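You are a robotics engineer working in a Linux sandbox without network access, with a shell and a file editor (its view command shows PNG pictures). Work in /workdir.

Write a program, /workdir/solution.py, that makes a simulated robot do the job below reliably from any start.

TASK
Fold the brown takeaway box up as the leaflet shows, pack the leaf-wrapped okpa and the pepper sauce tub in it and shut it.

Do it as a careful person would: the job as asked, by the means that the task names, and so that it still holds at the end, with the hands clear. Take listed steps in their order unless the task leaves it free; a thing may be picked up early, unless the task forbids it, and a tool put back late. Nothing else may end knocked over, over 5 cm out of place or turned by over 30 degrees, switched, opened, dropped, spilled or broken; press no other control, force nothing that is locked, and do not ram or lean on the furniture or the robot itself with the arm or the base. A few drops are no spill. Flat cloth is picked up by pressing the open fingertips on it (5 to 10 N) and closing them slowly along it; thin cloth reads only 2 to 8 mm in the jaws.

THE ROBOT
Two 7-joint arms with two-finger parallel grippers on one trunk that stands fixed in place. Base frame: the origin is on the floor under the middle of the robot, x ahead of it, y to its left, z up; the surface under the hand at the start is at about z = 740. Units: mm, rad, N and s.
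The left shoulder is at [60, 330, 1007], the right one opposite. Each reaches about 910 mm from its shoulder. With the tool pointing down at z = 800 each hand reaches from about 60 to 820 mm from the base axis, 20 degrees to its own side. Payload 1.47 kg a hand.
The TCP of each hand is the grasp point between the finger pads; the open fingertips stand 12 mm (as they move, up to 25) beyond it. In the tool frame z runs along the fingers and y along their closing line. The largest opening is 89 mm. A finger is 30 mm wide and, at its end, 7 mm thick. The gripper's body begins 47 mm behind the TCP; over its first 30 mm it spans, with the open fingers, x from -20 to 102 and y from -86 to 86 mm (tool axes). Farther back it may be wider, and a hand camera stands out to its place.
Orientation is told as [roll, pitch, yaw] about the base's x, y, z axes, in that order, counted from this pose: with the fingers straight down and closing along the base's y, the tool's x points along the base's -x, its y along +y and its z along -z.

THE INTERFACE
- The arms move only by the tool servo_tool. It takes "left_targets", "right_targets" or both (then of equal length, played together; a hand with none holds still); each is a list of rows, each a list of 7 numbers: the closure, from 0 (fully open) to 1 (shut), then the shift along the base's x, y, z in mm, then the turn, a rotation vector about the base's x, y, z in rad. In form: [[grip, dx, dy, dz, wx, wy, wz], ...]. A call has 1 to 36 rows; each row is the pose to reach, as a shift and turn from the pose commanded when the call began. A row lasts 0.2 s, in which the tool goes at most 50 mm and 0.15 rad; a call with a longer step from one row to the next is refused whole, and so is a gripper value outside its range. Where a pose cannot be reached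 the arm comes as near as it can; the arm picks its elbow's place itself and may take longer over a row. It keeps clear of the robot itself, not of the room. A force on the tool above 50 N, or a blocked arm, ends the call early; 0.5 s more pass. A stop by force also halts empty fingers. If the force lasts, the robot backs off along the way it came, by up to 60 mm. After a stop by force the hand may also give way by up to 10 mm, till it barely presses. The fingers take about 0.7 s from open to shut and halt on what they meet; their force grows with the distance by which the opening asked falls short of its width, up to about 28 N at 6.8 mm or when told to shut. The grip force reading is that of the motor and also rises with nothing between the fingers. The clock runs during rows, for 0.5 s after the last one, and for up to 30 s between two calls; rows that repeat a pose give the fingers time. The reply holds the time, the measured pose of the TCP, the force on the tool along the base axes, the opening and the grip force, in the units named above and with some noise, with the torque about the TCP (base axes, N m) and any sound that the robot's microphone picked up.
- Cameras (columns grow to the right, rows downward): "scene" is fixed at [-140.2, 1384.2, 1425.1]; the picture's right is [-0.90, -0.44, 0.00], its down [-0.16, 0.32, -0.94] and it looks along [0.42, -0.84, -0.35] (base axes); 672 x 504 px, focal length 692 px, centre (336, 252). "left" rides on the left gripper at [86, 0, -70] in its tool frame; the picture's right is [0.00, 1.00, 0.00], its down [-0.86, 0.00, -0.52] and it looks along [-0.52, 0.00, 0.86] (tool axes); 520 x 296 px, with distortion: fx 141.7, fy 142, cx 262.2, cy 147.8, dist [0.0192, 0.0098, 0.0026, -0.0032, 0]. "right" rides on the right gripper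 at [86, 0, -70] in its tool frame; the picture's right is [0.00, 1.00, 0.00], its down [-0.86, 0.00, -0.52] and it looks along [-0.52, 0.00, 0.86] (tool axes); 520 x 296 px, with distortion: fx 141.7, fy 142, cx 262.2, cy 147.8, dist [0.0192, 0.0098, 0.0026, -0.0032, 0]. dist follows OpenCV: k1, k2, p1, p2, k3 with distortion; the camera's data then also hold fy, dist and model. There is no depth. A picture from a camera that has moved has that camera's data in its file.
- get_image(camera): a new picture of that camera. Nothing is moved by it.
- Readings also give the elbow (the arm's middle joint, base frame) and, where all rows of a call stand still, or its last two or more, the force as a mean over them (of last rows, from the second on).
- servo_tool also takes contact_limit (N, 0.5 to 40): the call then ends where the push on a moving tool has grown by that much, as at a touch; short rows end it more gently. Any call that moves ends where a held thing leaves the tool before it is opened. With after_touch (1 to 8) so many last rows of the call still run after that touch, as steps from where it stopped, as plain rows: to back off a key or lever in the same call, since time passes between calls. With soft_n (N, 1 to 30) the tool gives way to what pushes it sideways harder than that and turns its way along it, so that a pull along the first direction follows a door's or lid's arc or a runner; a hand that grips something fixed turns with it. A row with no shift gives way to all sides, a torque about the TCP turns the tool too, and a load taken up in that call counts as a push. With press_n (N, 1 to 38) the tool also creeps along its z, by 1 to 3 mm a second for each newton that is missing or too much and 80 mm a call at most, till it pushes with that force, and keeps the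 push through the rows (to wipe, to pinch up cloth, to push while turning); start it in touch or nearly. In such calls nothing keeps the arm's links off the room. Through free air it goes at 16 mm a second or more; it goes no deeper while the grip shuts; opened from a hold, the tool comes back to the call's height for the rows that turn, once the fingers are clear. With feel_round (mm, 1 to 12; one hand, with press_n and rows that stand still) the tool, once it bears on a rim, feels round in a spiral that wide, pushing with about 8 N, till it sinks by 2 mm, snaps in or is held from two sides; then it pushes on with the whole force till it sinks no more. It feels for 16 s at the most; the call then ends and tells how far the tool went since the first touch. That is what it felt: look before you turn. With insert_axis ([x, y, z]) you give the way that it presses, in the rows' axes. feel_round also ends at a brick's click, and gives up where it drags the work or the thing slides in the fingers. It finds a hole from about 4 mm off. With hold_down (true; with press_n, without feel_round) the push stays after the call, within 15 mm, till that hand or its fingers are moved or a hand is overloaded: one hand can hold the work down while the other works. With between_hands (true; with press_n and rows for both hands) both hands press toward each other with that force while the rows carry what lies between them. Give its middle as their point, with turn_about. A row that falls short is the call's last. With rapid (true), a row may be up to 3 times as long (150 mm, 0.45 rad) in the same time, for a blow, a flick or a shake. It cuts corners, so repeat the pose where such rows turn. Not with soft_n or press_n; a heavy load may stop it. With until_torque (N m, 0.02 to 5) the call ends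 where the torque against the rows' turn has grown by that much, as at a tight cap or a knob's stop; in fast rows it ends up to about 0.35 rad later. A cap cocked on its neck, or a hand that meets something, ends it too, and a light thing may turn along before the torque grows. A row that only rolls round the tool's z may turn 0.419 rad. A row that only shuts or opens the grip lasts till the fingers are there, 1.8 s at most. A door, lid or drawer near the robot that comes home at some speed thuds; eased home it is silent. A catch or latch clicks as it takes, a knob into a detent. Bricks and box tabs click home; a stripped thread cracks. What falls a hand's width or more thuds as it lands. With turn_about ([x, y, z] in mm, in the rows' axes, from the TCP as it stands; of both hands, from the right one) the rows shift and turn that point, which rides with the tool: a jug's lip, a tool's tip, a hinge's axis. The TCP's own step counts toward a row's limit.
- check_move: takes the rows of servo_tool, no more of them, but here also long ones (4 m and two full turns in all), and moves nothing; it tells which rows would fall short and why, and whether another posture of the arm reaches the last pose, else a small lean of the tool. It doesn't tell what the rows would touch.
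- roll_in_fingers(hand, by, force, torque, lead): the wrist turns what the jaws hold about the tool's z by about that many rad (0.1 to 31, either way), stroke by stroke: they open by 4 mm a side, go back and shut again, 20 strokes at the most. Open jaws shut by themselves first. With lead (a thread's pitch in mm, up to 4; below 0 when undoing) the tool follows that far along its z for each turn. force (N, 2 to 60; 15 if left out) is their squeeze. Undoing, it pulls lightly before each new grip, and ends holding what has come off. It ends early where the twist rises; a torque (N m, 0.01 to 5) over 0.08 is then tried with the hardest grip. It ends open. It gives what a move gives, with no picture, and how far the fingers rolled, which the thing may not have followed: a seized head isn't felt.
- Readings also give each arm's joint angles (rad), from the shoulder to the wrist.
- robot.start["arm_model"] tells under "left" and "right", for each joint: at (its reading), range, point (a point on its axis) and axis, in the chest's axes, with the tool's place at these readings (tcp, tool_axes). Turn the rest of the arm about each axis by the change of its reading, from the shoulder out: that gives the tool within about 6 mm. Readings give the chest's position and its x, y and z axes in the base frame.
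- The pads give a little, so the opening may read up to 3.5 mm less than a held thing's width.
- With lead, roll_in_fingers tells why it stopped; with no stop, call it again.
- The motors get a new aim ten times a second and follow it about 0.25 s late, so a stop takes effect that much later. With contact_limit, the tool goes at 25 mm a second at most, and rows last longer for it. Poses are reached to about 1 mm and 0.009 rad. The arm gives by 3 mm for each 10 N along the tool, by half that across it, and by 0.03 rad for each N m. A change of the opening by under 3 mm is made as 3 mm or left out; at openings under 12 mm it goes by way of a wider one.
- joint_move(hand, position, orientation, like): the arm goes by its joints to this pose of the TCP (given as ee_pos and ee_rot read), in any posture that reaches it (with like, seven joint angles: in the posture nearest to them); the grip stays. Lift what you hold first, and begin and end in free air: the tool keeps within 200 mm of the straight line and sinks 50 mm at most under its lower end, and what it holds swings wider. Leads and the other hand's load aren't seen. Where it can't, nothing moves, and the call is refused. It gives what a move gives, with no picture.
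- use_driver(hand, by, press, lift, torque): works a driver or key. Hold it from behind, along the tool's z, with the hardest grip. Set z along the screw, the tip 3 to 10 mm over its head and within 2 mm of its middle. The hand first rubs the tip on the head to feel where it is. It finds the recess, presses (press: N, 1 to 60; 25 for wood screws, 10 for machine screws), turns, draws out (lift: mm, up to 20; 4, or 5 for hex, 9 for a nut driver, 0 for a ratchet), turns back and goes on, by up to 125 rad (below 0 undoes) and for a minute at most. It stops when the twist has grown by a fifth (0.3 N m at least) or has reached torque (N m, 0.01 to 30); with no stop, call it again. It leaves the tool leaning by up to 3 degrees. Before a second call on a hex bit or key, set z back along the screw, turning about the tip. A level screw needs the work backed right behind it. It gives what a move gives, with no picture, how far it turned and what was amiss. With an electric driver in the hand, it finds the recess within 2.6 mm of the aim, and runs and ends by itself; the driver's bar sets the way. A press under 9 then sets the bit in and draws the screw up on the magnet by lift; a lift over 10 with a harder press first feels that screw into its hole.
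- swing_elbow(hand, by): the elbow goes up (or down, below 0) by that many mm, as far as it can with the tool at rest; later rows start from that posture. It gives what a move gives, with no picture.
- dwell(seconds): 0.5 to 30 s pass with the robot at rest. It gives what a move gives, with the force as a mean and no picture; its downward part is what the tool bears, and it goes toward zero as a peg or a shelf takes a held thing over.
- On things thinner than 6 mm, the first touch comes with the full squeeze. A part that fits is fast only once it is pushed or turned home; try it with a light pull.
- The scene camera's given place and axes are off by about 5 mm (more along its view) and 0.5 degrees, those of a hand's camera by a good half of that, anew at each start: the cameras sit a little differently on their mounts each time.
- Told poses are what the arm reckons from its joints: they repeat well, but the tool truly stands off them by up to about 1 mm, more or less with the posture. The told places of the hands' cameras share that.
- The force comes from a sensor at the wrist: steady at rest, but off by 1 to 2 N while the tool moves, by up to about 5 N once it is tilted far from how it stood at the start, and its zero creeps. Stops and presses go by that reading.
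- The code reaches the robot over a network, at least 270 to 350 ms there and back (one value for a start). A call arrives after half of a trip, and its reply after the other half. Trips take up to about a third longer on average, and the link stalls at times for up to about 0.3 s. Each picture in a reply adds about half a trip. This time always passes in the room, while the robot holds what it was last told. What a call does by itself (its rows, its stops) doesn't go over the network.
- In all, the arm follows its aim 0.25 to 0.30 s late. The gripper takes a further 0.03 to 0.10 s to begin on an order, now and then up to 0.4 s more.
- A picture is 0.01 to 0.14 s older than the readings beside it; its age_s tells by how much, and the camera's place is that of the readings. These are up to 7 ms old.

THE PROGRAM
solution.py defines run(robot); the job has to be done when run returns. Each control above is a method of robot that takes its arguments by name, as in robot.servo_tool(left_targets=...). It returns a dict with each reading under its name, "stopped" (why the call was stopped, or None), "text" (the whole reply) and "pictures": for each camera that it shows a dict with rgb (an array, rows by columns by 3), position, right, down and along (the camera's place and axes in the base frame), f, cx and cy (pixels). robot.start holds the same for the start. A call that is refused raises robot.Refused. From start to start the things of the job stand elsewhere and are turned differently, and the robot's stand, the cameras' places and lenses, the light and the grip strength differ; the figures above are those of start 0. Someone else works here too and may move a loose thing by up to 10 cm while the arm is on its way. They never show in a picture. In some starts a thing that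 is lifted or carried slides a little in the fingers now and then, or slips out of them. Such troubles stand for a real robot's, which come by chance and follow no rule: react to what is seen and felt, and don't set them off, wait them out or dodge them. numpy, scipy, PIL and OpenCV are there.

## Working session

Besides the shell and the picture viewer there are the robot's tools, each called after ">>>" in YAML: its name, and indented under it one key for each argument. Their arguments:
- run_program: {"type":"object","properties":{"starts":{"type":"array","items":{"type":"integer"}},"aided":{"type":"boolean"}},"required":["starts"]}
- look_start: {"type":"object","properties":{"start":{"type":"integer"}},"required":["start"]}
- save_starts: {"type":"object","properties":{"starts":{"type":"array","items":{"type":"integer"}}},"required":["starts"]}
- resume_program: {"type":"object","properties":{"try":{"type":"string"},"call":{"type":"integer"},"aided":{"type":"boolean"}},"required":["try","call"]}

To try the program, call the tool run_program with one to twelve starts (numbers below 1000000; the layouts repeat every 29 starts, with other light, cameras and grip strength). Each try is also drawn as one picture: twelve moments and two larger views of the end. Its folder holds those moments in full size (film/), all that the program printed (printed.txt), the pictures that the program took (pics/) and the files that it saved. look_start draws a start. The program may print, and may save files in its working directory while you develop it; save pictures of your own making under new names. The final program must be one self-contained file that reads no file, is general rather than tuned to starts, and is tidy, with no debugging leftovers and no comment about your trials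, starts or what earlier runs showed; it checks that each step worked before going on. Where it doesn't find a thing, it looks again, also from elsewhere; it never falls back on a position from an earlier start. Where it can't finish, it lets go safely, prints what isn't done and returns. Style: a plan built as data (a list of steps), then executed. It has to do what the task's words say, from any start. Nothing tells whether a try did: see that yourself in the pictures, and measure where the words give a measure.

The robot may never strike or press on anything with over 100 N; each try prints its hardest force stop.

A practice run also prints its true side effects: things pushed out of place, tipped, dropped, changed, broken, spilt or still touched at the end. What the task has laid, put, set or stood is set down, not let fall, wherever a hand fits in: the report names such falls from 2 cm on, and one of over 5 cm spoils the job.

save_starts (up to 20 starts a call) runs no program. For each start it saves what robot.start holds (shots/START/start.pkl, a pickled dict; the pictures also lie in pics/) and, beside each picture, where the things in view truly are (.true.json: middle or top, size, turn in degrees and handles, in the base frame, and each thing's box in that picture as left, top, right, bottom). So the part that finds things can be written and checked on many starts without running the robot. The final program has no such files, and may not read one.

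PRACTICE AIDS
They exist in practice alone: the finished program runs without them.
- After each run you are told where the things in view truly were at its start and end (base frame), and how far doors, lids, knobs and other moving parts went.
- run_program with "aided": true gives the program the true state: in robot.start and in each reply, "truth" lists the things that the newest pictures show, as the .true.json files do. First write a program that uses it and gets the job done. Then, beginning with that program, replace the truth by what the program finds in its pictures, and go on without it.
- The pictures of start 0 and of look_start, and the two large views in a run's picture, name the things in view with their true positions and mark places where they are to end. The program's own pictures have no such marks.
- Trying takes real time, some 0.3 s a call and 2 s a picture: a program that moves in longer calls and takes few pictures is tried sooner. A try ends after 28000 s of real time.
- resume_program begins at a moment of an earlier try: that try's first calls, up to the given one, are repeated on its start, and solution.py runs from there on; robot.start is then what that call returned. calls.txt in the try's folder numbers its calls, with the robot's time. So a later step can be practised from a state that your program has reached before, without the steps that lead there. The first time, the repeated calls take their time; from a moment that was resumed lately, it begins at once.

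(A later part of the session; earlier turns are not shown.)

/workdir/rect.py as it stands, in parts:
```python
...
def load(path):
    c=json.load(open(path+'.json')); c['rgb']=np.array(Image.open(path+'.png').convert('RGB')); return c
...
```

```bash
cd /workdir; cat kin.py; cat steps.py; cat e.py
```

```text
class Arm:
    def __init__(s,start,h):
        m=start['arm_model'][h]; c=np.array(start['chest position']); s.h=h; s.side=1 if h=='left' else -1
        s.at=np.array(m['at']); s.lo,s.hi=np.array(m['range']).T
        s.pt=np.array(m['point'])+c; s.ax=np.array(m['axis']); s.ax/=np.linalg.norm(s.ax,axis=1)[:,None]
        s.tcp=np.array(m['tcp'])+c; s.R=np.array(m['tool_axes']).T
    def fk(s,j):
        M=np.eye(3); t=np.zeros(3); P=np.zeros((7,3)); A=np.zeros((7,3))
        for i in range(7):
            P[i]=M@s.pt[i]+t; a=A[i]=M@s.ax[i]; d=j[i]-s.at[i]
            K=np.array([[0,-a[2],a[1]],[a[2],0,-a[0]],[-a[1],a[0],0]]); T=np.eye(3)+np.sin(d)*K+(1-np.cos(d))*K@K
            t=T@(t-P[i])+P[i]; M=T@M
        return M@s.tcp+t,M@s.R,P,A
    def ik(s,q,swivel=0,seed=None):
        """joints for pose q with the elbow swung outward by swivel degrees"""
        p,R=tcp(q),axes(q); sh=s.pt[0]
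        d=p-R[:,2]*247-sh; az=np.arctan2(d[1],d[0]); out=np.array([-np.sin(az),np.cos(az),0])*s.side
        n=out*np.cos(np.radians(swivel))-np.cross(d/np.linalg.norm(d),out*s.side)*np.sin(np.radians(swivel))
        best=None
        for j in ([seed] if seed is not None else s.seeds(q,az,np.hypot(*d[:2]),swivel)):
            j=np.array(j,float)
            for it in range(60):
                e,M,P,A=s.fk(j)
                err=np.r_[(p-e)/200,Rot.from_matrix(R@M.T).as_rotvec(),-(P[3]-sh)@n/200]
                if np.abs(err).max()<2e-3: break
                J=np.vstack([np.cross(A,e-P).T/200,A.T,np.cross(A,P[3]-P)@n/200*(np.arange(7)<3)])
                dj=J.T@np.linalg.solve(J@J.T+1e-3*np.eye(7),err); j+=dj*min(1,0.4/np.abs(dj).max())
            else: continue
            j[[0,2,4,6]]=(j[[0,2,4,6]]+np.pi)%(2*np.pi)-np.pi
            m=min((j-s.lo).min(),(s.hi-j).min())
            if m>0 and abs(j[2])<1.9 and P[3][2]>sh[2] and (best is None or min(m,0.5)>min(best[0],0.5)): best=(m,j)
        return None if best is None else best[1]
    def seeds(s,q,az,r,swivel):
        j7=s.side*np.radians(q[3])-s.side*az+s.j7off
        return [[-s.side*az+a,b,c,d,0,1.3,j7] for a,b,c,d in ((0,0.5,0,1.7),(-0.8,0.5,0.8,2),(0.8,-0.5,-0.8,2.2),(1.5,-0.5,-1.5,2.2))]
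    j7off=-3.14
    def balls(s,j,gap):
        e,M,P,A=s.fk(j); H=hand_balls(gap); out=[np.c_[e+H[:,:3]@M.T,H[:,3]]]
        for a,b,r,n in ((P[0]-[0,0,267],P[0],68,5),(P[0],P[3],68,6),(P[3],P[4],58,8),(P[4],e-M[:,2]*247,55,2)):
            out.append(np.c_[np.linspace(a,b,n),np.full(n,r)])
        return np.vstack(out)
def hand_balls(gap):
    t=tiplen(gap); g=gap/2
    B=[(0,0,-205,48),(0,0,-165,42),(0,0,-70,28),(94,0,-78,21),(68,0,-98,11),(48,0,-112,11)]
    for k in (-1,1):
        B+=[(0,k*12,-125,37),(0,k*24,-97,33),(0,k*38,-70,25),(0,k*(g+26),t-61,17),(0,k*(g+61)/2,-68,20),(0,k*(g+9),t-38,16)]
        B+=[(x,k*(g+5),t-z,8) for x in (-8,8) for z in (8,20)]
    return np.array(B,float)
def clearance(A,B): return (np.linalg.norm(A[:,None,:3]-B[None,:,:3],axis=2)-A[:,None,3]-B[None,:,3]).min()
ARMS={'arm_model': {'left': {'at': [1.39173, -0.66619, -0.78051, 2.09858, -0.44855, 1.55125, -2.40245], 'range': [[-3.05433, 3.05433], [-2.02458, 2.05949], [-3.05433, 3.05433], [-0.05236, 3.15905], [-3.05433, 3.05433], [-1.65806, 3.10669], [-3.05433, 3.05433]], 'point': [[60.0, 330.0, 0.0], [60.0, 330.0, 0.0], [27.7, 508.2, 230.4], [69.3, 485.9, 253.4], [346.2, 279.6, 317.5], [346.2, 279.6, 317.5], [402.5, 228.2, 220.7]], 'axis': [[0.0, 0.0, -1.0], [0.984, 0.1782, 0.0], [0.1101, -0.6081, -0.7862], [0.6006, 0.671, -0.4349], [-0.7396, 0.6728, 0.0166], [0.6729, 0.7397, -0.0014], [-0.0012, 0.003, 1.0]], 'slides': [False, False, False, False, False, False, False], 'tcp': [402.7, 227.7, 70.9], 'tool_axes': [[-1.0, -0.001, -0.0012], [-0.001, 1.0, -0.003], [0.0012, -0.003, -1.0]]}, 'right': {'at': [0.51749, 0.00925, 0.07784, 1.83975, -0.00052, 1.29277, -2.54591], 'range': [[-3.05433, 3.05433], [-2.02458, 2.05949], [-3.05433, 3.05433], [-0.05236, 3.15905], [-3.05433, 3.05433], [-1.65806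, 3.10669], [-3.05433, 3.05433]], 'point': [[60.0, -330.0, 0.0], [60.0, -330.0, 0.0], [62.4, -328.7, 293.0], [105.8, -299.2, 292.5], [396.1, -102.6, 273.0], [396.1, -102.6, 273.0], [459.0, -59.9, 176.0]], 'axis': [[0.0, 0.0, 1.0], [-0.4947, 0.8691, 0.0], [0.0081, 0.0046, 1.0], [-0.5608, 0.828, 0.0007], [0.796, 0.5394, -0.2746], [-0.5609, 0.8279, 0.0002], [-0.0002, 0.0001, -1.0]], 'slides': [False, False, False, False, False, False, False], 'tcp': [459.0, -59.9, 26.2], 'tool_axes': [[-1.0, 0.0002, 0.0002], [0.0002, 1.0, 0.0001], [-0.0002, 0.0001, -1.0]]}}, 'chest position': [0.1, -0.0, 1006.9]}
def drop(q):
    """how far the lowest fingertip corner lies under the tip point"""
    R=axes(q); return abs(R[2,0])*15+abs(R[2,1])*(q[6]/2+2)
def force(b,h): return np.array(b.last[h+'_ft_force'])
def press(b,h,n):
    f0=force(b,h)[2]; b.go(**{h:up(b.q[h],-9)},step=4,wait=2)
    for i in range(4):
        f=force(b,h)[2]-f0
        if abs(f-n)<3: break
        k=max(1.2,f/max(b.now(h)[2]-b.q[h][2],1)); b.go(**{h:up(b.q[h],-np.clip((n-f)/k,-6,8))},step=4,wait=2)
def hold(b,h,q,n=24):
    q=up(q,drop(q)+2.8); jm(b,h,up(q,110)); b.go(**{h:[up(q,15),up(q,5)]},wait=2); press(b,h,n)
def release(b,h,d=130):
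    b.go(**{h:[up(b.q[h],35),up(b.q[h],d)]},wait=2); sync(b,h)
def cs(t): return np.cos(np.radians(t)),np.sin(np.radians(t))

def dwell(b,t): b.last=b.r.dwell(seconds=t)

def seek(b,h,pose,x,axis,n,f0,tol=1.5):
    """move along pose(x) (x falling) till the force along axis is n; returns x"""
    for i in range(6):
        b.go(**{h:pose(x)},step=2,wait=2); f=(force(b,h)-f0)@axis
        if abs(f-n)<tol: break
        x-=np.clip((n-f)/2.5,-3,3 if f>1 else 1.5)
    return x
def sync(b,h): b.q[h]=np.r_[b.now(h)[:6],b.q[h][6]]
def catch_edge(b,h,F,c,o,L,yaw,n=10,top=32):
    c=np.array(c,float); o=np.array(o,float); O=F.M@np.r_[o,0]
    P=lambda d,w,lean=5,gap=44: pad(F,*(c+o*d),w,o,lean,gap,yaw)
    jm(b,h,P(L+5,90))
    b.go(**{h:[P(L+5,25),P(L+5,5)]},wait=2); f0=force(b,h)
    w=seek(b,h,lambda w:P(L+5,w),0.5,Z,2.5,f0,1.2); rep(b,F,f' down{w:.1f}')
    rows=[P(L+5,w)]*9+[P(L*cs(t)[0]+5,w+L*cs(t)[1]) for t in np.linspace(0,top,13)[1:]]
    q0=b.q[h].copy()
    b.go(**{h:rows},wait=1,press_n=n,insert_axis=(-O).tolist()); rep(b,F,' up')
    ok=(force(b,h)-f0)@O>4
    q=b.q[h].copy(); q[:3]+=O*24; b.go(**{h:q},step=8,wait=3); sync(b,h); rep(b,F,' out')
    if not ok: log("pass 1 lost")
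    return P
def lift_edge(b,h,F,c,o,L,yaw,upto=52):
    P=catch_edge(b,h,F,c,o,L,yaw)
    b.go(**{h:[P(L+8,L*.3),P(L+8,1.5),P(L+1,1.5)]},step=10,wait=1); rep(b,F,' back')
    arc=lambda t: P(L*cs(t)[0]-np.interp(t,[12,20,35,60],[3,7,7,3]),max(1.5,(L-3)*cs(t)[1]-8))
    b.go(**{h:[arc(t) for t in np.arange(16,upto+1,4)]}); rep(b,F,f' arc{upto}')
    return P
def fold_flap(b,h,F,c,o,L,yaw,over,lean2=28):
    r=L-10
    P=lift_edge(b,h,F,c,o,L,yaw)
    A=lambda t: P(r*cs(t)[0]+1.4*cs(t)[1],1.4+r*cs(t)[1]-1.4*cs(t)[0],np.interp(t,[70,120],[5,lean2]))
    b.go(**{h:[A(t) for t in np.linspace(70,over,12)]}); dwell(b,9); rep(b,F,' over')
    b.go(**{h:[A(t) for t in np.linspace(over,over*0.5,6)]},wait=1); rep(b,F,' off')
    release(b,h)
def fold_side(b,h,over=135):
    s=side(h); F=true_frame(b.last); o=other(h)
    hq=F(0,-45,0,yaw=-180,lean=(0,-28)) if s>0 else F(0,45,0,yaw=180,lean=(0,10))
    hold(b,o,hq); rep(b,F,'hold'); F=true_frame(b.last)
    fold_flap(b,h,F,(0,s*91.5),(0,s),50.2,180*s,over)
    release(b,o); rep(b,F,'done')
def wall_grip(F,s,z,gap,sig=87,u=0): return F(u,s*(91.5+z*cs(sig)[0]),1.4+z*cs(sig)[1],yaw=180*s,lean=(0,s*(90-sig)),gap=gap)
def pinch_side(b,h,F):
    s=side(h); jm(b,h,wall_grip(F,s,130,40)); b.go(**{h:wall_grip(F,s,16,40)},wait=1); b.go(**{h:[wall_grip(F,s,16,g) for g in (30,20,10,0)]},wait=4); rep(b,F,'pinch')
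def unpinch(b,h):
    q=b.q[h].copy(); q[6]=30; b.go(**{h:q},wait=3); q=q.copy(); q[:3]-=axes(q)[:,2]*120; b.go(**{h:q})
def shift(b,G):
    F=true_frame(b.last); pinch_side(b,'left',F)
    b.go(left=[wall_grip(F,1,17.5,0),wall_grip(G,1,17.5,0)],step=15,turn=4,wait=2); rep(b,G,'moved'); unpinch(b,'left')
def fold_ear(b,h,F,k,sig=82,over=160,first=True):
    s=side(h); c,n_=cs(sig); e=np.array([0,s*c,n_]); n=np.array([0,-s*n_,c]); U=np.array([k,0,0.]); o=np.array([k*73.2,s*91.5,1.4])
    def E(a,m,z=22,r=40,back=0):
        ca,sa=cs(a); p=o+e*z+(U*ca+n*sa)*r+(U*sa-n*ca)*(1.4+back)+U*15+n*12*m
        return F(*p,yaw=180*s,lean=(0,s*(90-sig)))
    (jm(b,h,E(0,-1,80,back=12)) if first else b.go(**{h:E(0,-1,80,back=12)}))
    b.go(**{h:[E(0,-1,back=12)]}); 
    b.go(**{h:[E(a,-1) for a in range(0,91,10)]+[E(a,1) for a in np.linspace(90,over,8)]},step=8); dwell(b,8); rep(b,F,' ear')
    b.go(**{h:[E(a,1) for a in np.linspace(over,100,4)]+[E(100,1,80)]}); rep(b,F,' off')
def fold_ears(b,h):
    o=other(h); F=true_frame(b.last); pinch_side(b,o,F); F=true_frame(b.last)
    fold_ear(b,h,F,-1); fold_ear(b,h,F,1,first=False)
    release(b,h,40); unpinch(b,o); rep(b,F,'done')
def two(F,outer,inner,yaw):
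    """hand closing along u with the pads' lower edges at outer=(u,w) and inner=(u,w)"""
    a,c=np.array(outer,float),np.array(inner,float); d=c-a; m=(a+c)/2
    return F(m[0],0,m[1],yaw=yaw,lean=(-np.degrees(np.arctan2(d[1],d[0])),0),gap=np.hypot(*d))
def kink_front(b,F,yaw):
    L=105.4; P,pre=catch_edge(b,'right',F,(-76.6,0),(-1,0),L,yaw,11)
    b.go(right=[P(L-13,14)]+[P(50+54*cs(t)[0]-13,50*cs(t)[1]) for t in range(25,66,5)],step=3); rep(b,F,'kink')
    b.go(right=[P(L-10,45),P(L+10,45),P(L+10,70)]); rep(b,F,'off')
def roll_front(b,F,yaw):
    h='right'
    def I(u,w,lean=0,gap=50):
        c,s=cs(lean); q=F(u-gap/2*c,0,w-gap/2*s,yaw=yaw,lean=(-lean,0),gap=gap); return q
    def B(d,w,lean=25,gap=0): return I(-76.6-d-7*cs(lean)[0],w-7*cs(lean)[1],lean,gap)
    b.go(right=[B(125,70),B(125,9)],wait=2)
    b.go(right=[B(96,9),B(91,22),B(82,38)],step=5); rep(b,F,' a30')
    b.go(right=[B(65,58),B(44,73)],step=6); rep(b,F,' a60')
    b.go(right=[B(21,80,20),B(0,83,15,20)],step=6); rep(b,F,' a90')
    b.go(right=[B(-14,82,15,40),B(-27,77,15,47)],step=5); rep(b,F,' roll1')
    b.go(right=[B(-38,66,18,47)],step=4); rep(b,F,' roll2')
    for be,lam in ((0,20),(15,14),(30,8),(45,5),(60,3),(75,1)):
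        c,s=cs(be); p=(-69.8+34*c+1.4*s+1,51.4-34*s+1.4*c); g=(p[0]+79)/cs(lam)[0]
        b.go(right=I(*p,lam,g),step=4,wait=2); rep(b,F,f' be{be} gap{b.last["right_finger_gap"]}')
    b.go(right=F(-72.5,0,22,yaw=yaw,gap=13),step=4,wait=4); rep(b,F,f' loose gap{b.last["right_finger_gap"]}')
def hold2(b,h,q,n=24):
    q=up(q,drop(q)+2.8); jm(b,h,up(q,110)); b.go(**{h:[up(q,15),up(q,2)]},wait=2)
    b.go(**{h:b.q[h]},wait=10,press_n=n,hold_down=True,insert_axis=[0,0,-1])
def pinch_front(b,h,F,v=0,lean=0,yaw=-90):
    Q=lambda w,g: F(-73.2,v,w,yaw=yaw,lean=(0,lean),gap=g)
    jm(b,h,Q(130,40)); b.go(**{h:Q(22,40)},wait=1); b.go(**{h:[Q(22,g) for g in (30,20,10,0)]},wait=4)
def chain(bw,l,s,off=0):
    """point at s along the lid, off towards its inner face"""
    a,c=np.array(cs(bw)),np.array(cs(bw+l)); return np.array([76.6,1.5])+49.9*a+s*c+off*np.array([-c[1],c[0]])
def crease_back(b,F,sig=0):
    def W(bw,gap,off=15):
        u,w=chain(bw,0,88,0); p=np.array([u,87,w]); n=np.array([-cs(bw)[1],0,cs(bw)[0]]); d=n*cs(sig)[0]+Y*cs(sig)[1]
        q=F(*(p+d*off),yaw=180,lean=(30-bw,sig),gap=gap); return q
    jm(b,'left',W(0,30,100)); b.go(left=W(0,30),wait=1); b.go(left=W(0,0),wait=4); rep(b,F,'wing')
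    b.go(left=[W(t,0) for t in np.linspace(0,65,14)],step=10,turn=4,wait=1); rep(b,F,f'bw')
    dwell(b,8); b.go(left=[W(t,0) for t in (60,50,40)],step=10,turn=4,wait=1); b.go(left=W(38,30),wait=3); b.go(left=[W(38,30,100),up(W(38,30,100),60)]); rep(b,F,'off')
def lid_push(F,bw,l,lean,gap=0,s=72,off=-2,yaw=90):
    """front fingertip's pad edge on the lid's outer face"""
    u,w=chain(bw,l,s,off); c,n=cs(lean); return F(u+gap/2*c,0,w-gap/2*n,yaw=yaw,lean=(lean,0),gap=gap)
def lid_vee(F,l,s=72,off=-2,back=(78.5,40),yaw=90):
    a=chain(90,l,s,off); d=np.array(back)-a; m=a+d/2
    return F(m[0],0,m[1],yaw=yaw,lean=(-np.degrees(np.arctan2(d[1],d[0])),0),gap=np.hypot(*d))
def flap_pt(l,phi,r,off=1.5):
    d=np.array(cs(90+l+phi)); return chain(90,l,143.2)+r*d+off*np.array([d[1],-d[0]])
def run(robot):
    b=start(robot); F=true_frame(b.last); rep(b,F,'start')
    q=b.q['right'].copy(); q[6]=30; b.go(right=q,wait=3); b.go(right=up(q,70)); F=true_frame(b.last)
    def V(u,w,lean,gap):
        c,s=cs(lean); return F(u-gap/2*c,0,w-gap/2*s,yaw=-90,lean=(-lean,0),gap=gap)
    b.go(right=[V(-71,90,35,14),V(-71,55,35,14)],wait=3); b.go(right=V(-70,47,35,14),step=3,wait=2); F=true_frame(b.last); rep(b,F,'hold')
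    jm(b,'left',F(330,0,200,yaw=90,lean=(50,0))); b.go(left=[F(310,0,70,yaw=90,lean=(65,0)),F(270,0,35,yaw=90,lean=(68,0)),lid_push(F,22,0,68,0,115,-6)],step=15); rep(b,F,'under')
    for bw,l,lean,s,gap in [(35,3,62,100,0),(50,5,55,85,0),(65,6,50,72,0),(80,8,45,72,0),(88,15,40,72,0),(90,30,40,72,30),(90,45,38,72,70)]:
        b.go(left=lid_push(F,bw,l,lean,gap,s,-4),step=10,turn=4,wait=1); rep(b,F,f'{bw},{l}')
    for l in (58,66):
        b.go(left=lid_vee(F,l),step=5,turn=4,wait=2); rep(b,F,f'vee{l}')
    b.pic('right')
    R=lambda p,d=0: F(p[0]+d,0,p[1],yaw=-90,lean=(-55,0))
    b.go(right=[V(-80,62,45,14),R((-105,75)),R(flap_pt(66,74,22),-12)],step=8,wait=2); rep(b,F,'ready')
    for phi,d in ((85,0),(95,2),(104,5),(106,9)):
        b.go(right=R(flap_pt(66,phi,22),d-2),step=3,wait=2); rep(b,F,f'phi{phi}')
    for l in (70,74,77):
        b.go(right=R(flap_pt(l,104,20),6),left=lid_vee(F,l+1),step=3,wait=2); rep(b,F,f'both{l}')
    b.go(right=[R((-85,72)),R((-190,130))],step=10,wait=1); rep(b,F,'free')
    for l in (82,86,90,93):
        b.go(left=lid_vee(F,l),step=3,wait=2); rep(b,F,f'vee{l}')
    dwell(b,9); rep(b,F,'dwell'); q=b.q['left'].copy()
    for d in (6,15,60):
        b.go(left=up(q,d),step=5,wait=3); rep(b,F,f'up{d}')
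    dwell(b,15); b.pic('left'); rep(b,F,'dwell')
```

```bash
cd /workdir; ls runs | tail -8; ls runs/042*; ls runs/042*/film; cat B L M; cat runs/042*/log.txt | cut -c1-230
```

```text
035_start20
036_start20
037_start20
038_start20
039_start20
040_start20
041_start20
042_start20
calls.txt
film
film.png
log.txt
pics
printed.txt
solution.py
00_461s.png
01_487s.png
02_487s.png
03_512s.png
04_540s.png
05_570s.png
06_570s.png
07_600s.png
08_633s.png
09_671s.png
10_671s.png
11_695s.png
#!/bin/bash
cd /workdir; cat lib0.py kin.py steps.py e.py > solution.py; python3 -m py_compile solution.py
#!/bin/bash
d=$(ls -d /workdir/runs/*/ | tail -1); echo $d; cat $d/log.txt
./L | cut -c1-250 | sed -E 's/ (LBE|RBE|LFE|RFE|LS|RS|FW|IW|WT)=(8[5-9]|9[0-3])//g'
start l:127.6,121.5,220.1 F0.2,-0.5,0.2 r:-73.2,-1.0,21.5 F0.7,0.3,0.6 c143 BW=24 FW=90 IW=95 LBE=89 LLW=62 LS=89 LF=74 RBE=87 RFE=90 RS=89 WT=86 box=455,119,742,-4,t0 
hold l:127.5,122.5,220.2 F0.5,-0.1,0.1 r:-74.7,0.5,47.7 F-1.9,2.9,9.5 c222 BW=24 FW=90 IW=95 LBE=89 LLW=62 LS=89 LF=74 RBE=87 RFE=90 RS=89 WT=84 box=456,119,741,-4,t0 
under l:231.8,0.6,57.4 F0.7,0.3,0.1 r:-74.6,0.3,47.5 F-0.1,1.3,9.4 c291 BW=25 FW=90 IW=95 LBE=89 LLW=62 LS=89 LF=74 RFE=90 RLW=68 RS=89 WT=84 box=456,120,741,-4,t0 
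35,3 l:198.6,0.6,88.3 F0.4,0.0,-0.2 r:-74.6,0.2,47.5 F-0.6,1.8,10.0 c259 BW=39 FW=90 IW=95 LBE=89 LLW=62 LS=89 L=2 LF=74 RFE=90 RLW=68 RS=89 WT=84 box=456,120,741,-4,t0 
50,5 l:160.5,0.7,107.1 F0.7,-0.4,-0.1 r:-74.7,0.2,47.5 F-0.5,1.8,9.8 c223 BW=52 FW=90 IW=95 LBE=89 LLW=62 LS=89 L=6 LF=74 RFE=90 RLW=68 RS=89 WT=84 box=456,120,742,-4,t0 
65,6 l:124.5,0.8,113.4 F1.3,-0.0,0.0 r:-74.6,0.2,47.5 F-0.8,1.3,9.9 c186 BW=66 FW=90 IW=95 LBE=89 LLW=62 LS=89 L=7 LF=74 RFE=90 RLW=68 RS=89 WT=84 box=456,120,742,-4,t0 
80,8 l:92.0,0.8,122.5 F1.6,-0.3,0.0 r:-74.9,0.1,47.5 F-1.3,1.3,9.9 c153 BW=81 FW=90 IW=95 LBE=89 LLW=62 LS=89 L=7 LF=74 RBE=89 RFE=90 RLW=68 WT=84 box=456,120,742,-4,t0 
88,15 l:66.8,0.1,122.4 F1.5,-0.7,0.2 r:-74.8,0.0,47.5 F-1.6,1.7,10.8 c127 BW=90 FW=90 IW=95 LBE=90 LLW=62 LS=89 L=11 LF=74 RBE=90 RFE=90 RLW=68 WT=84 box=456,120,742,-4,t0 
90,30 l:55.9,0.1,106.3 F1.9,0.1,1.2 r:-74.9,-0.1,47.5 F-1.2,1.4,9.6 c105 BW=90 FW=90 IW=95 LBE=90 LLW=62 LS=89 L=29 LF=74 RBE=90 RFE=90 RLW=68 WT=84 box=456,120,742,-4,t0 
90,45 l:57.0,-0.1,85.3 F4.3,0.0,5.7 r:-74.7,-0.1,47.5 F-0.4,1.4,9.4 c89 BW=90 FW=90 IW=95 LBE=90 LLW=62 LS=89 L=42 LF=74 RBE=90 RFE=90 RLW=67 WT=84 box=456,120,741,-4,t0 
vee58 l:49.7,-0.6,67.0 F3.3,-2.0,4.2 r:-74.8,-0.1,47.5 F-0.8,1.6,9.9 c80 BW=91 FW=90 IW=95 LBE=94 LLW=61 LS=89 L=42 LF=74 RBE=93 RFE=90 RLW=63 WT=84 box=456,120,741,-4,t0 
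vee66 l:48.0,-0.5,63.8 F5.3,0.1,5.4 r:-74.8,0.1,47.4 F-0.7,1.4,9.6 c74 BW=91 FW=90 IW=95 LBE=94 LLW=61 LS=89 L=42 LF=74 RBE=93 RFE=90 RLW=62 WT=84 box=456,120,741,-4,t0 
(held stop) 4
stopped: stopped in row 4 (right hand): the arm was blocked (forearm on something outside); the commanded pose is now the measured one
ready l:45.2,-0.4,61.9 F1.0,-0.7,0.5 r:-83.8,1.8,67.2 F0.4,-0.2,0.0 c84 BW=76 FW=89 IW=95 LBE=89 LLW=61 LS=89 L=27 LF=74 RBE=88 RFE=90 RS=89 WT=84 box=452,44,742,-5,t1 ['the right forearm leant on something, up to 33 N', 'stopped 
phi85 l:46.5,-0.1,61.7 F0.7,-0.4,0.3 r:-63.7,3.1,93.2 F0.7,0.1,-0.1 c66 BW=75 FW=89 IW=95 LBE=89 LLW=61 LS=89 L=27 LF=74 RBE=88 RFE=90 RLW=61 WT=84 box=453,43,742,-6,t0 ['the right forearm leant on something, up to 43 N']
phi95 l:45.4,-0.5,61.8 F1.2,-0.6,0.4 r:-63.0,0.1,89.6 F0.3,0.0,0.0 c62 BW=75 FW=89 IW=95 LBE=89 LLW=61 LS=89 L=27 LF=74 RBE=88 RFE=90 RLW=61 WT=84 box=453,43,742,-6,t0 ['the right forearm leant on something, up to 43 N']
phi104 l:45.4,-0.5,61.8 F1.3,-0.6,0.5 r:-56.6,-0.2,88.4 F0.5,0.0,-0.1 c55 BW=75 FW=89 IW=95 LBE=89 LLW=61 LS=89 L=27 LF=74 RBE=88 RLW=61 RS=89 WT=84 box=453,43,742,-6,t0 
phi106 l:45.4,-0.5,61.8 F1.4,-1.0,0.6 r:-51.6,-0.3,88.3 F0.3,0.2,0.1 c51 BW=75 FW=89 IW=95 LBE=89 LLW=61 LS=89 L=27 LF=74 RBE=88 RLW=61 RS=89 WT=84 box=453,42,742,-6,t0 
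both70 l:43.7,-0.3,60.2 F1.2,-0.8,0.5 r:-55.2,0.1,80.4 F0.4,0.0,0.1 c52 BW=78 FW=89 IW=95 LBE=89 LLW=61 LS=89 L=27 LF=74 RBE=89 RLW=61 RS=89 WT=84 box=453,42,741,-6,t0 
both74 l:43.1,-0.4,57.5 F1.1,-0.4,0.7 r:-56.9,0.7,70.7 F0.7,0.2,-0.1 c51 BW=80 FW=89 IW=95 LBE=89 LLW=61 LS=89 L=27 LF=74 RBE=89 RLW=61 RS=89 WT=84 box=454,41,741,-7,t0 
both77 l:43.0,-0.7,56.0 F1.0,-0.6,0.6 r:-58.1,0.2,63.9 F0.2,-0.2,0.0 c52 BW=81 FW=89 IW=95 LBE=89 LLW=61 LS=89 L=27 LF=74 RBE=89 RFE=90 RS=89 WT=84 box=454,40,742,-7,t0 
stopped: stopped in row 4 (right hand): the arm was blocked (forearm on something outside); the commanded pose is now the measured one
free l:43.1,-0.7,56.0 F0.9,-0.6,0.1 r:-50.6,10.1,72.5 F0.6,-0.2,-0.2 c45 BW=81 FW=89 IW=95 LBE=89 LLW=61 LS=89 L=27 LF=74 RBE=89 RLW=61 RS=89 WT=84 box=455,40,742,-8,t0 ['the right forearm leant on something, up to 49 N', 'stopped
vee82 l:43.2,-0.9,54.6 F1.0,-0.7,0.5 r:-50.8,10.0,72.5 F0.4,-0.1,-0.3 c43 BW=83 FW=89 IW=95 LBE=89 LLW=61 LS=89 L=27 LF=74 RBE=89 RLW=61 RS=89 WT=84 box=455,39,741,-8,t0 
vee86 l:41.9,-1.0,50.3 F1.4,-0.6,0.6 r:-50.6,10.1,72.5 F0.5,-0.1,0.0 c39 BW=86 FW=89 IW=95 LBE=89 LLW=61 LS=89 L=27 LF=74 RBE=89 RLW=61 RS=89 WT=84 box=455,39,741,-8,t0 
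vee90 l:42.5,-1.1,48.3 F1.2,-1.1,2.2 r:-50.7,10.0,72.5 F0.5,-0.2,-0.3 c36 BW=88 FW=89 IW=95 LBE=90 LLW=61 LS=89 L=27 LF=74 RBE=90 RLW=61 RS=89 WT=84 box=455,39,741,-8,t0 
vee93 l:42.3,-0.9,47.1 F2.0,0.1,2.0 r:-50.7,10.0,72.5 F0.5,-0.1,-0.2 c30 BW=90 FW=89 IW=95 LBE=90 LLW=61 LS=89 L=25 LF=73 RBE=90 RLW=61 RS=89 WT=84 box=455,38,741,-8,t0 
dwell l:42.2,-1.1,47.1 F1.5,-0.3,1.6 r:-50.7,10.0,72.5 F0.4,-0.1,-0.2 c30 BW=90 FW=89 IW=95 LBE=90 LLW=61 LS=89 L=25 LF=73 RBE=90 RLW=61 RS=89 WT=84 box=455,38,741,-9,t0 
up6 l:41.9,-1.4,52.6 F1.8,-1.2,0.2 r:-50.6,10.1,72.5 F0.3,0.0,0.0 c34 BW=87 FW=89 IW=95 LBE=89 LLW=61 LS=89 L=25 LF=73 RBE=89 RLW=61 RS=89 WT=84 box=456,36,743,-9,t1 
up15 l:42.3,-1.2,61.2 F1.3,-1.1,0.0 r:-50.6,10.1,72.5 F0.3,0.0,0.0 c38 BW=83 FW=89 IW=95 LBE=89 LLW=61 LS=89 L=25 LF=73 RBE=89 RLW=61 RS=89 WT=84 box=456,36,747,-10,t4 
up60 l:41.8,-0.4,106.9 F0.2,-0.6,-0.1 r:-50.6,10.1,72.5 F0.5,0.2,0.2 c52 BW=66 FW=89 IW=95 LBE=89 LLW=61 LS=89 L=24 RBE=88 RFE=90 RLW=61 RS=89 WT=84 box=458,32,760,-12,t14 
dwell l:41.7,-0.5,106.8 F0.0,-0.4,-0.1 r:-50.6,10.1,72.5 F0.4,0.3,0.2 c52 BW=66 FW=89 IW=95 LBE=89 LLW=61 LS=89 L=24 RBE=88 RFE=90 RLW=61 RS=89 WT=84 box=458,31,760,-12,t14 
```

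```bash
cd /workdir; ls shots/20 shots/20/pics; cat shots/20/pics/*scene*.true.json | python3 -c "
import json,sys
d=json.load(sys.stdin)
for t in (d if isinstance(d,list) else d.get('things',d)): print(t)" | cut -c1-420
```

```text
shots/20:
pics
start.pkl

shots/20/pics:
000_left.json
000_left.png
000_left.true.json
000_right.json
000_right.png
000_right.true.json
000_scene.json
000_scene.png
000_scene.true.json
{'name': 'brown takeaway box', 'centre': [411.0, 222.0, 741.0], 'size': [183.0, 153.0, 3.0], 'yaw': -59.0, 'tilt': 0, 'foot_top_z': [740.0, 743.0], 'box': [250, 208, 334, 275]}
{'name': 'leaf-wrapped okpa', 'centre': [367.0, -87.0, 765.0], 'size': [115.0, 53.0, 32.0], 'yaw': -25.0, 'tilt': 1, 'foot_top_z': [748.0, 781.0], 'box': [391, 249, 428, 292]}
{'name': 'brown takeaway box inside', 'top': [412.0, 223.0, 743.0], 'size': [156.0, 116.0], 'yaw': -59.0}
{'name': 'pepper sauce tub', 'centre': [326.0, -164.0, 764.0], 'size': [53.0, 53.0, 31.0], 'yaw': -28.0, 'tilt': 0, 'foot_top_z': [749.0, 780.0], 'box': [430, 278, 455, 302]}
{'name': 'serving board', 'centre': [347.0, -124.0, 744.0], 'size': [170.0, 180.0, 9.0], 'yaw': -28.0, 'tilt': 0, 'foot_top_z': [740.0, 749.0], 'box': [372, 240, 473, 334]}
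{'name': 'brown takeaway box right front ear', 'centre': [383.0, 69.0, 741.0], 'handles': [[361.0, 61.0, 741.0]], 'moves': 'turns', 'axis': [-0.52, 0.86, 0.0], 'pivot': [408.0, 84.0, 741.0], 'now': -0.0, 'shut_open': [90.0, 0.0], 'box': [335, 246, 357, 271]}
{'name': 'box leaflet', 'centre': [703.0, -167.0, 873.0], 'size': [420.0, 193.0, 265.0], 'yaw': -86.0, 'tilt': 0, 'foot_top_z': [740.0, 1005.0], 'box': [372, 77, 568, 211]}
{'name': 'brown takeaway box right side', 'centre': [471.0, 122.0, 741.0], 'moves': 'turns', 'axis': [-0.86, -0.52, 0.0], 'pivot': [458.0, 144.0, 741.0], 'now': 0.0, 'shut_open': [90.0, 0.0], 'box': [316, 204, 352, 252]}
{'name': 'brown takeaway box front wall', 'centre': [323.0, 170.0, 741.0], 'moves': 'turns', 'axis': [-0.52, 0.86, 0.0], 'pivot': [345.0, 183.0, 741.0], 'now': -0.0, 'shut_open': [90.0, 0.0], 'box': [264, 253, 341, 293]}
{'name': 'brown takeaway box back wall', 'centre': [498.0, 275.0, 741.0], 'moves': 'turns', 'axis': [0.52, -0.86, 0.0], 'pivot': [476.0, 262.0, 741.0], 'now': -0.0, 'shut_open': [90.0, 0.0], 'box': [246, 195, 315, 226]}
{'name': 'brown takeaway box left side', 'centre': [350.0, 322.0, 741.0], 'moves': 'turns', 'axis': [0.86, 0.52, 0.0], 'pivot': [363.0, 300.0, 741.0], 'now': 0.0, 'shut_open': [90.0, 0.0], 'box': [232, 227, 263, 280]}
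{'name': 'brown takeaway box wall top', 'centre': [299.0, 155.0, 741.0], 'moves': 'turns', 'axis': [-0.52, 0.86, 0.0], 'pivot': [302.0, 157.0, 741.0], 'now': -0.0, 'shut_open': [90.0, 0.0], 'box': [270, 269, 340, 294]}
{'name': 'brown takeaway box left front ear', 'centre': [263.0, 269.0, 741.0], 'handles': [[248.0, 249.0, 741.0]], 'moves': 'turns', 'axis': [-0.52, 0.86, 0.0], 'pivot': [287.0, 285.0, 741.0], 'now': -0.0, 'shut_open': [90.0, 0.0], 'box': [244, 274, 268, 300]}
{'name': 'brown takeaway box left back ear', 'centre': [437.0, 374.0, 741.0], 'handles': [[461.0, 377.0, 741.0]], 'moves': 'turns', 'axis': [0.52, -0.86, 0.0], 'pivot': [413.0, 360.0, 741.0], 'now': 0.0, 'shut_open': [90.0, 0.0], 'box': [230, 211, 249, 232]}
{'name': 'brown takeaway box inner wall', 'centre': [275.0, 140.0, 741.0], 'handles': [[261.0, 132.0, 741.0]], 'moves': 'turns', 'axis': [-0.52, 0.86, 0.0], 'pivot': [296.0, 153.0, 741.0], 'now': -0.0, 'shut_open': [90.0, 0.0], 'box': [271, 272, 346, 312]}
{'name': 'brown takeaway box right back ear', 'centre': [557.0, 175.0, 741.0], 'handles': [[574.0, 189.0, 741.0]], 'moves': 'turns', 'axis': [0.52, -0.86, 0.0], 'pivot': [534.0, 159.0, 741.0], 'now': 0.0, 'shut_open': [90.0, 0.0], 'box': [310, 190, 332, 208]}
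```

View /workdir/runs/042_start20/film.png

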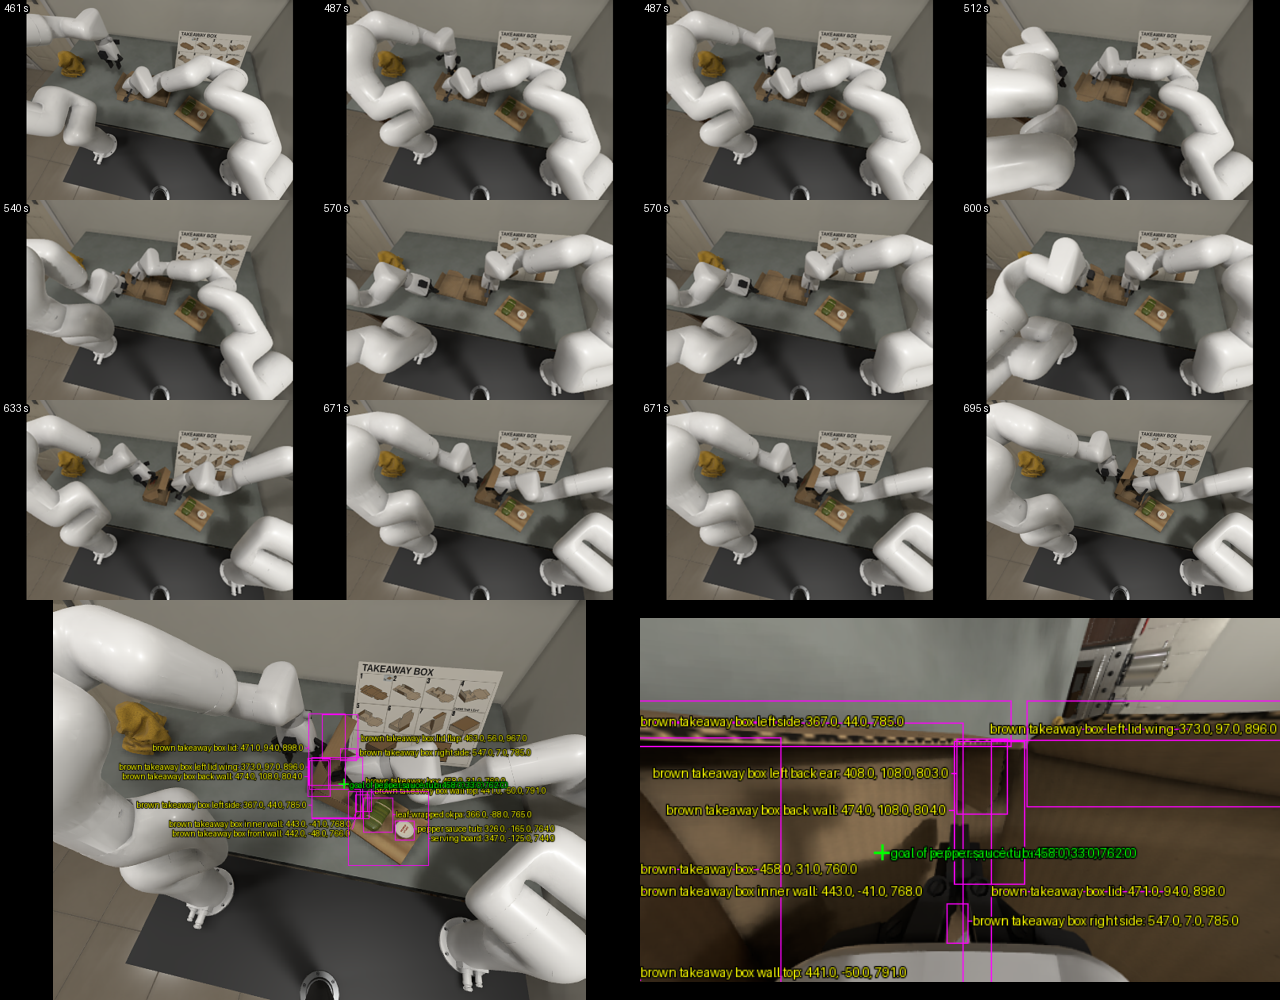

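View /workdir/start0/pics/000_scene.png

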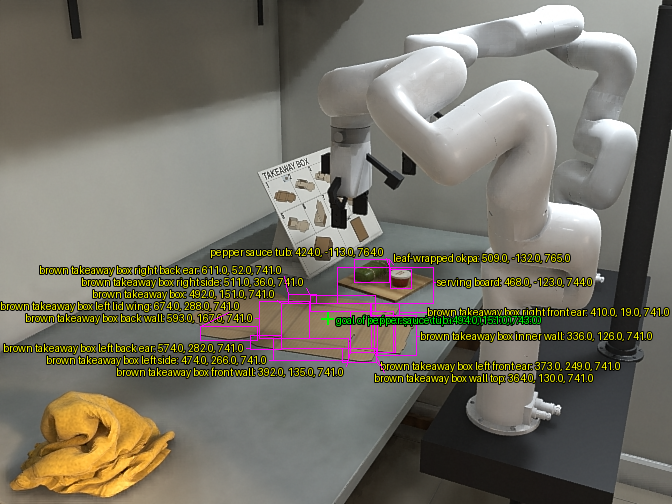

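```bash
cd /workdir; for r in 037 038 041; do echo "== $r"; sed -n '/^def run/,$p' runs/${r}_start20/solution.py; head -3 runs/${r}_start20/calls.txt | cut -c1-150; tail -1 runs/${r}_start20/calls.txt | cut -c1-100; done; cat runs/041_start20/log.txt | cut -c1-150 | sed -E 's/ (LBE|RBE|LFE|RFE|LS|RS|FW|IW|WT)=(8[4-9]|9[0-5])//g'; tail -12 runs/039_start20/log.txt | cut -c1-250 | sed -E 's/ (LBE|RBE|LFE|RFE|LS|RS|FW|IW|WT)=(8[4-9]|9[0-5])//g'
```

```text
== 037
def run(robot):
    b=start(robot); F=true_frame(b.last); rep(b,F,'start')
    q=b.q['right'].copy(); q[6]=30; b.go(right=q,wait=3); b.go(right=[up(q,60),F(-73,-150,170,yaw=-90,lean=(0,-20))])
    jm(b,'right',Frame((380,-120),0)(0,0,220,yaw=-90))
    F=true_frame(b.last); pinch_side(b,'left',F)
    b.go(left=[wall_grip(F,1,20,0),wall_grip(Frame((450,200),45),1,20,0),wall_grip(Frame((450,110),85),1,17,0)],step=15,turn=4,wait=2); unpinch(b,'left')
    F=true_frame(b.last); rep(b,F,'moved')
    jm(b,'left',F(380,0,150,yaw=90,gap=44))
    hold2(b,'right',F(165,0,0,yaw=-90,lean=(-25,0)),26); F=true_frame(b.last); rep(b,F,'hold')
    fold_flap(b,'left',F,(269.7,0),(1,0),42.3,90,172); release(b,'right',100); F=true_frame(b.last); rep(b,F,'flap')
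    hold2(b,'right',F(200,55,0,yaw=-90,lean=(-30,5)),26); F=true_frame(b.last); rep(b,F,'hold')
    fold_flap(b,'left',F,(210,-87),(0,-1),43,180,155); release(b,'right',100); F=true_frame(b.last); rep(b,F,'rwing')
    b.go(left=F(260,150,170,yaw=180))
    hold2(b,'right',F(200,-45,0,yaw=-90,lean=(-30,-5)),26); F=true_frame(b.last); rep(b,F,'hold')
    fold_flap(b,'left',F,(210,87),(0,1),43,180,155); release(b,'right',100); F=true_frame(b.last); rep(b,F,'lwing')
1 4.4 s joint_move
2 6.8 s servo_tool
3 10.7 s joint_move
212 535.1 s servo_tool
== 038
def run(robot):
    b=start(robot); F=true_frame(b.last); rep(b,F,'start')
    fold_flap(b,'left',F,(210,87),(0,1),43,180,155); release(b,'right',130); F=true_frame(b.last); rep(b,F,'lwing')
    b.go(left=F(260,150,170,yaw=180))
    pinch_front(b,'right',F); F=true_frame(b.last); rep(b,F,'pinch')
    def W(bw,gap,off=15):
        u,w=chain(bw,0,88,off); return F(u,86.5,w,yaw=0+360,lean=(35-bw,0),gap=gap)
    def W(bw,gap,off=15):
        u,w=chain(bw,0,88,off); return F(u,86.5,w,yaw=180,lean=(30-bw,0),gap=gap)
    jm(b,'left',W(0,30,100)); b.go(left=W(0,30),wait=1); b.go(left=W(0,0),wait=4); rep(b,F,'wing')
    for a in (20,40,60,70):
        b.go(left=[W(t,0) for t in np.linspace(a-10,a,3)],step=10,turn=4,wait=1); rep(b,F,f'bw{a}')
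    dwell(b,8); b.go(left=[W(t,0) for t in (60,50,42)],step=10,turn=4,wait=1); b.go(left=W(42,30),wait=3); b.go(left=[W(42,30,100),up(W(42,30,100),60)]); rep(b,F,'off'); b.pic('scene')
1 4.4 s joint_move
2 6.8 s servo_tool
3 10.7 s joint_move
235 606.4 s get_image
== 041
def run(robot):
    b=start(robot); F=true_frame(b.last); rep(b,F,'start')
    fold_flap(b,'left',F,(205,-87),(0,-1),43,180,120); release(b,'right',130); F=true_frame(b.last); rep(b,F,'rwing')
    b.go(left=F(260,150,170,yaw=180))
    hold2(b,'right',F(200,-45,0,yaw=-90,lean=(-30,-5)),30); F=true_frame(b.last); rep(b,F,'hold')
    fold_flap(b,'left',F,(205,87),(0,1),43,180,120); release(b,'right',130); F=true_frame(b.last); rep(b,F,'lwing')
    b.go(left=F(260,150,170,yaw=180))
    pinch_front(b,'right',F); F=true_frame(b.last); rep(b,F,'pinch'); crease_back(b,F,20)
1 4.4 s joint_move
2 6.8 s servo_tool
3 10.7 s joint_move
226 598.4 s servo_tool
start l:259.7,1.2,161.8 F0.1,-0.2,0.0 r:201.3,54.1,4.2 F-12.6,4.8,31.0 c67 LF=74 box=452,119,742,-5,t0 
 down-0.7 l:204.6,-113.5,2.6 F-0.2,0.5,3.0 r:202.0,54.0,4.2 F-10.5,4.1,30.0 c98 LF=74 box=452,120,742,-5,t0 
 up l:204.5,-91.0,24.3 F0.3,-0.4,0.1 r:202.5,54.3,4.2 F-9.5,4.2,29.7 c73 LF=74 RLW=5 box=452,120,742,-5,t0 
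 out l:204.9,-114.8,24.1 F0.5,-0.4,0.2 r:202.5,54.3,4.2 F-9.4,4.3,29.6 c95 LF=74 RLW=5 box=452,120,742,-5,t0 
pass 1 lost
 back l:205.0,-109.1,3.3 F0.1,-0.1,-0.1 r:202.6,54.3,4.2 F-9.3,4.1,29.7 c93 LF=74 RLW=5 box=452,120,742,-5,t0 
 arc52 l:205.3,-94.1,30.3 F1.2,-9.1,3.7 r:202.7,54.3,4.2 F-9.1,4.0,29.5 c74 LF=74 RLW=48 box=452,121,742,-5,t0 
 over l:205.3,-54.2,43.1 F0.9,-2.2,2.9 r:203.1,54.3,4.3 F-7.9,3.6,29.0 c63 LF=74 RLW=116 box=452,121,742,-5,t0 
 off l:205.0,-82.6,31.2 F0.9,-0.0,0.6 r:203.1,54.2,4.3 F-7.7,3.4,29.1 c62 LF=74 RLW=68 box=452,121,742,-5,t0 
rwing l:207.4,-83.7,160.1 F0.3,0.1,-0.1 r:197.9,56.1,106.6 F0.3,0.4,-0.3 c69 LF=74 RLW=68 box=451,117,742,-5,t0 
hold l:253.6,154.2,170.3 F0.4,-0.4,0.1 r:199.6,-45.2,3.9 F-10.4,7.5,30.5 c140 LF=74 RLW=68 box=456,123,742,-5,t0
 down0.5 l:205.3,112.7,3.1 F0.6,-0.2,1.6 r:200.2,-45.6,3.9 F-8.3,6.5,29.5 c28 LF=74 RLW=68 box=456,123,742,-5,t0
 up l:204.7,89.6,24.7 F0.3,0.1,-0.1 r:201.7,-49.0,3.8 F-3.1,1.7,28.8 c23 LLW=6 LF=74 RLW=68 box=460,124,742,-5,t
 out l:205.0,113.4,25.2 F0.3,0.1,0.1 r:201.7,-49.0,3.8 F-3.1,1.8,28.9 c31 LLW=6 LF=74 RLW=68 box=460,124,742,-5,
pass 1 lost
 back l:205.2,108.6,3.6 F-0.1,-0.1,-0.1 r:201.7,-49.0,3.8 F-2.8,2.0,28.8 c27 LLW=6 LF=74 RLW=68 box=460,124,742,
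 arc52 l:205.0,94.2,22.9 F0.7,11.6,1.9 r:201.8,-49.0,3.7 F-2.7,1.4,28.6 c22 LLW=32 LF=74 RLW=68 box=460,124,742,
 over l:204.5,53.6,40.1 F0.2,2.8,0.6 r:202.0,-49.5,3.7 F-3.2,1.8,29.7 c23 LLW=107 LF=74 RLW=68 box=461,124,742,-
 off l:205.0,82.3,31.2 F0.0,-0.4,-0.3 r:202.1,-49.8,4.0 F-3.1,1.8,29.8 c22 LLW=62 LF=74 RLW=68 box=461,124,742,-
lwing l:210.8,79.1,160.8 F0.3,0.1,0.0 r:197.0,-43.2,100.8 F0.3,0.5,-0.2 c29 LLW=62 LF=74 RLW=68 box=456,119,742,
pinch l:259.9,148.5,169.6 F0.6,-0.3,-0.3 r:-73.5,-0.9,21.7 F0.5,0.6,-0.1 c268 LLW=62 LF=74 RLW=68 box=455,119,74
wing l:214.1,92.4,15.9 F0.1,0.5,4.6 r:-73.1,-1.5,21.7 F1.5,-1.9,1.7 c244 LLW=70 LF=74 RLW=68 box=455,120,742,-4,
bw l:123.8,93.9,130.4 F2.2,1.9,-0.1 r:-73.9,-2.0,22.6 F-1.9,-1.1,5.0 c70 BW=57 LLW=71 L=8 LF=74 RLW=68 box=455,1
off l:127.7,121.5,220.3 F0.2,-0.5,0.2 r:-73.2,-1.0,21.6 F0.7,0.3,0.6 c143 BW=24 LLW=62 LF=74 RLW=68 box=455,119,
free l:-37.8,-0.5,92.8 F0.4,-0.6,0.5 r:-200.7,1.0,119.8 F0.3,0.5,-0.2 c114 BW=90 IW=96 LLW=88 L=71 LF=103 RLW=92 box=459,128,741,-4,t0 
90,78 l:-42.4,-1.3,79.4 F0.2,0.0,0.6 r:-201.1,0.7,120.0 F0.5,0.0,0.1 c99 BW=90 IW=96 LLW=88 L=78 LF=103 RLW=92 box=460,126,741,-4,t0 
90,83 l:-43.8,-0.4,68.6 F0.3,0.3,0.7 r:-201.1,0.6,120.0 F0.5,0.0,0.1 c97 BW=90 IW=96 LLW=88 L=83 LF=103 RLW=92 box=460,125,741,-4,t0 
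90,87 l:-44.5,-0.8,59.9 F-0.5,-0.3,0.9 r:-201.1,0.7,120.0 F0.6,-0.1,0.1 c99 BW=90 IW=96 LLW=88 L=87 LF=103 RLW=92 box=460,125,741,-4,t0 
90,90 l:-45.1,-0.4,53.5 F1.0,-0.2,1.2 r:-201.1,0.7,120.0 F0.6,-0.1,0.0 c98 BW=90 IW=96 LLW=88 L=90 LF=103 RLW=92 box=460,125,741,-4,t0 
90,92 l:-44.8,-0.4,49.2 F0.1,-0.9,1.2 r:-201.1,0.7,120.0 F0.6,0.0,0.0 c101 BW=90 IW=96 LLW=88 L=92 LF=103 RLW=92 box=460,126,741,-4,t0 
dwell l:-44.7,-0.3,49.1 F0.7,-0.6,0.9 r:-201.1,0.7,120.0 F0.5,-0.1,0.2 c101 BW=90 IW=96 LLW=88 L=92 LF=103 RLW=92 box=460,126,741,-4,t0 
up4 l:-44.9,-0.5,59.4 F0.1,-0.4,0.7 r:-201.0,0.7,120.0 F0.7,0.0,0.2 c98 BW=89 IW=96 LLW=88 L=89 LF=103 RLW=92 box=460,126,741,-4,t0 
up10 l:-44.7,-0.6,65.3 F0.1,-0.1,1.0 r:-201.1,0.7,120.0 F0.6,-0.1,0.0 c98 BW=88 IW=96 LLW=88 L=87 LF=103 RLW=92 box=460,126,741,-4,t0 
up25 l:-45.1,-0.7,80.5 F0.1,0.1,0.5 r:-201.1,0.7,120.0 F0.5,0.0,0.0 c95 BW=86 IW=96 LLW=88 L=82 LF=103 RLW=92 box=460,127,741,-4,t0 
up60 l:-44.8,-0.3,115.1 F0.4,-0.5,0.1 r:-201.1,0.7,120.0 F0.4,-0.1,0.1 c91 BW=84 IW=96 LLW=88 L=70 LF=103 RLW=92 WT=83 box=460,127,741,-4,t0 
dwell l:-44.7,-0.3,115.0 F0.4,-0.4,0.1 r:-201.1,0.7,120.0 F0.5,0.1,0.3 c91 BW=84 IW=96 LLW=88 L=70 LF=103 RLW=92 WT=83 box=460,127,741,-4,t0 
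```

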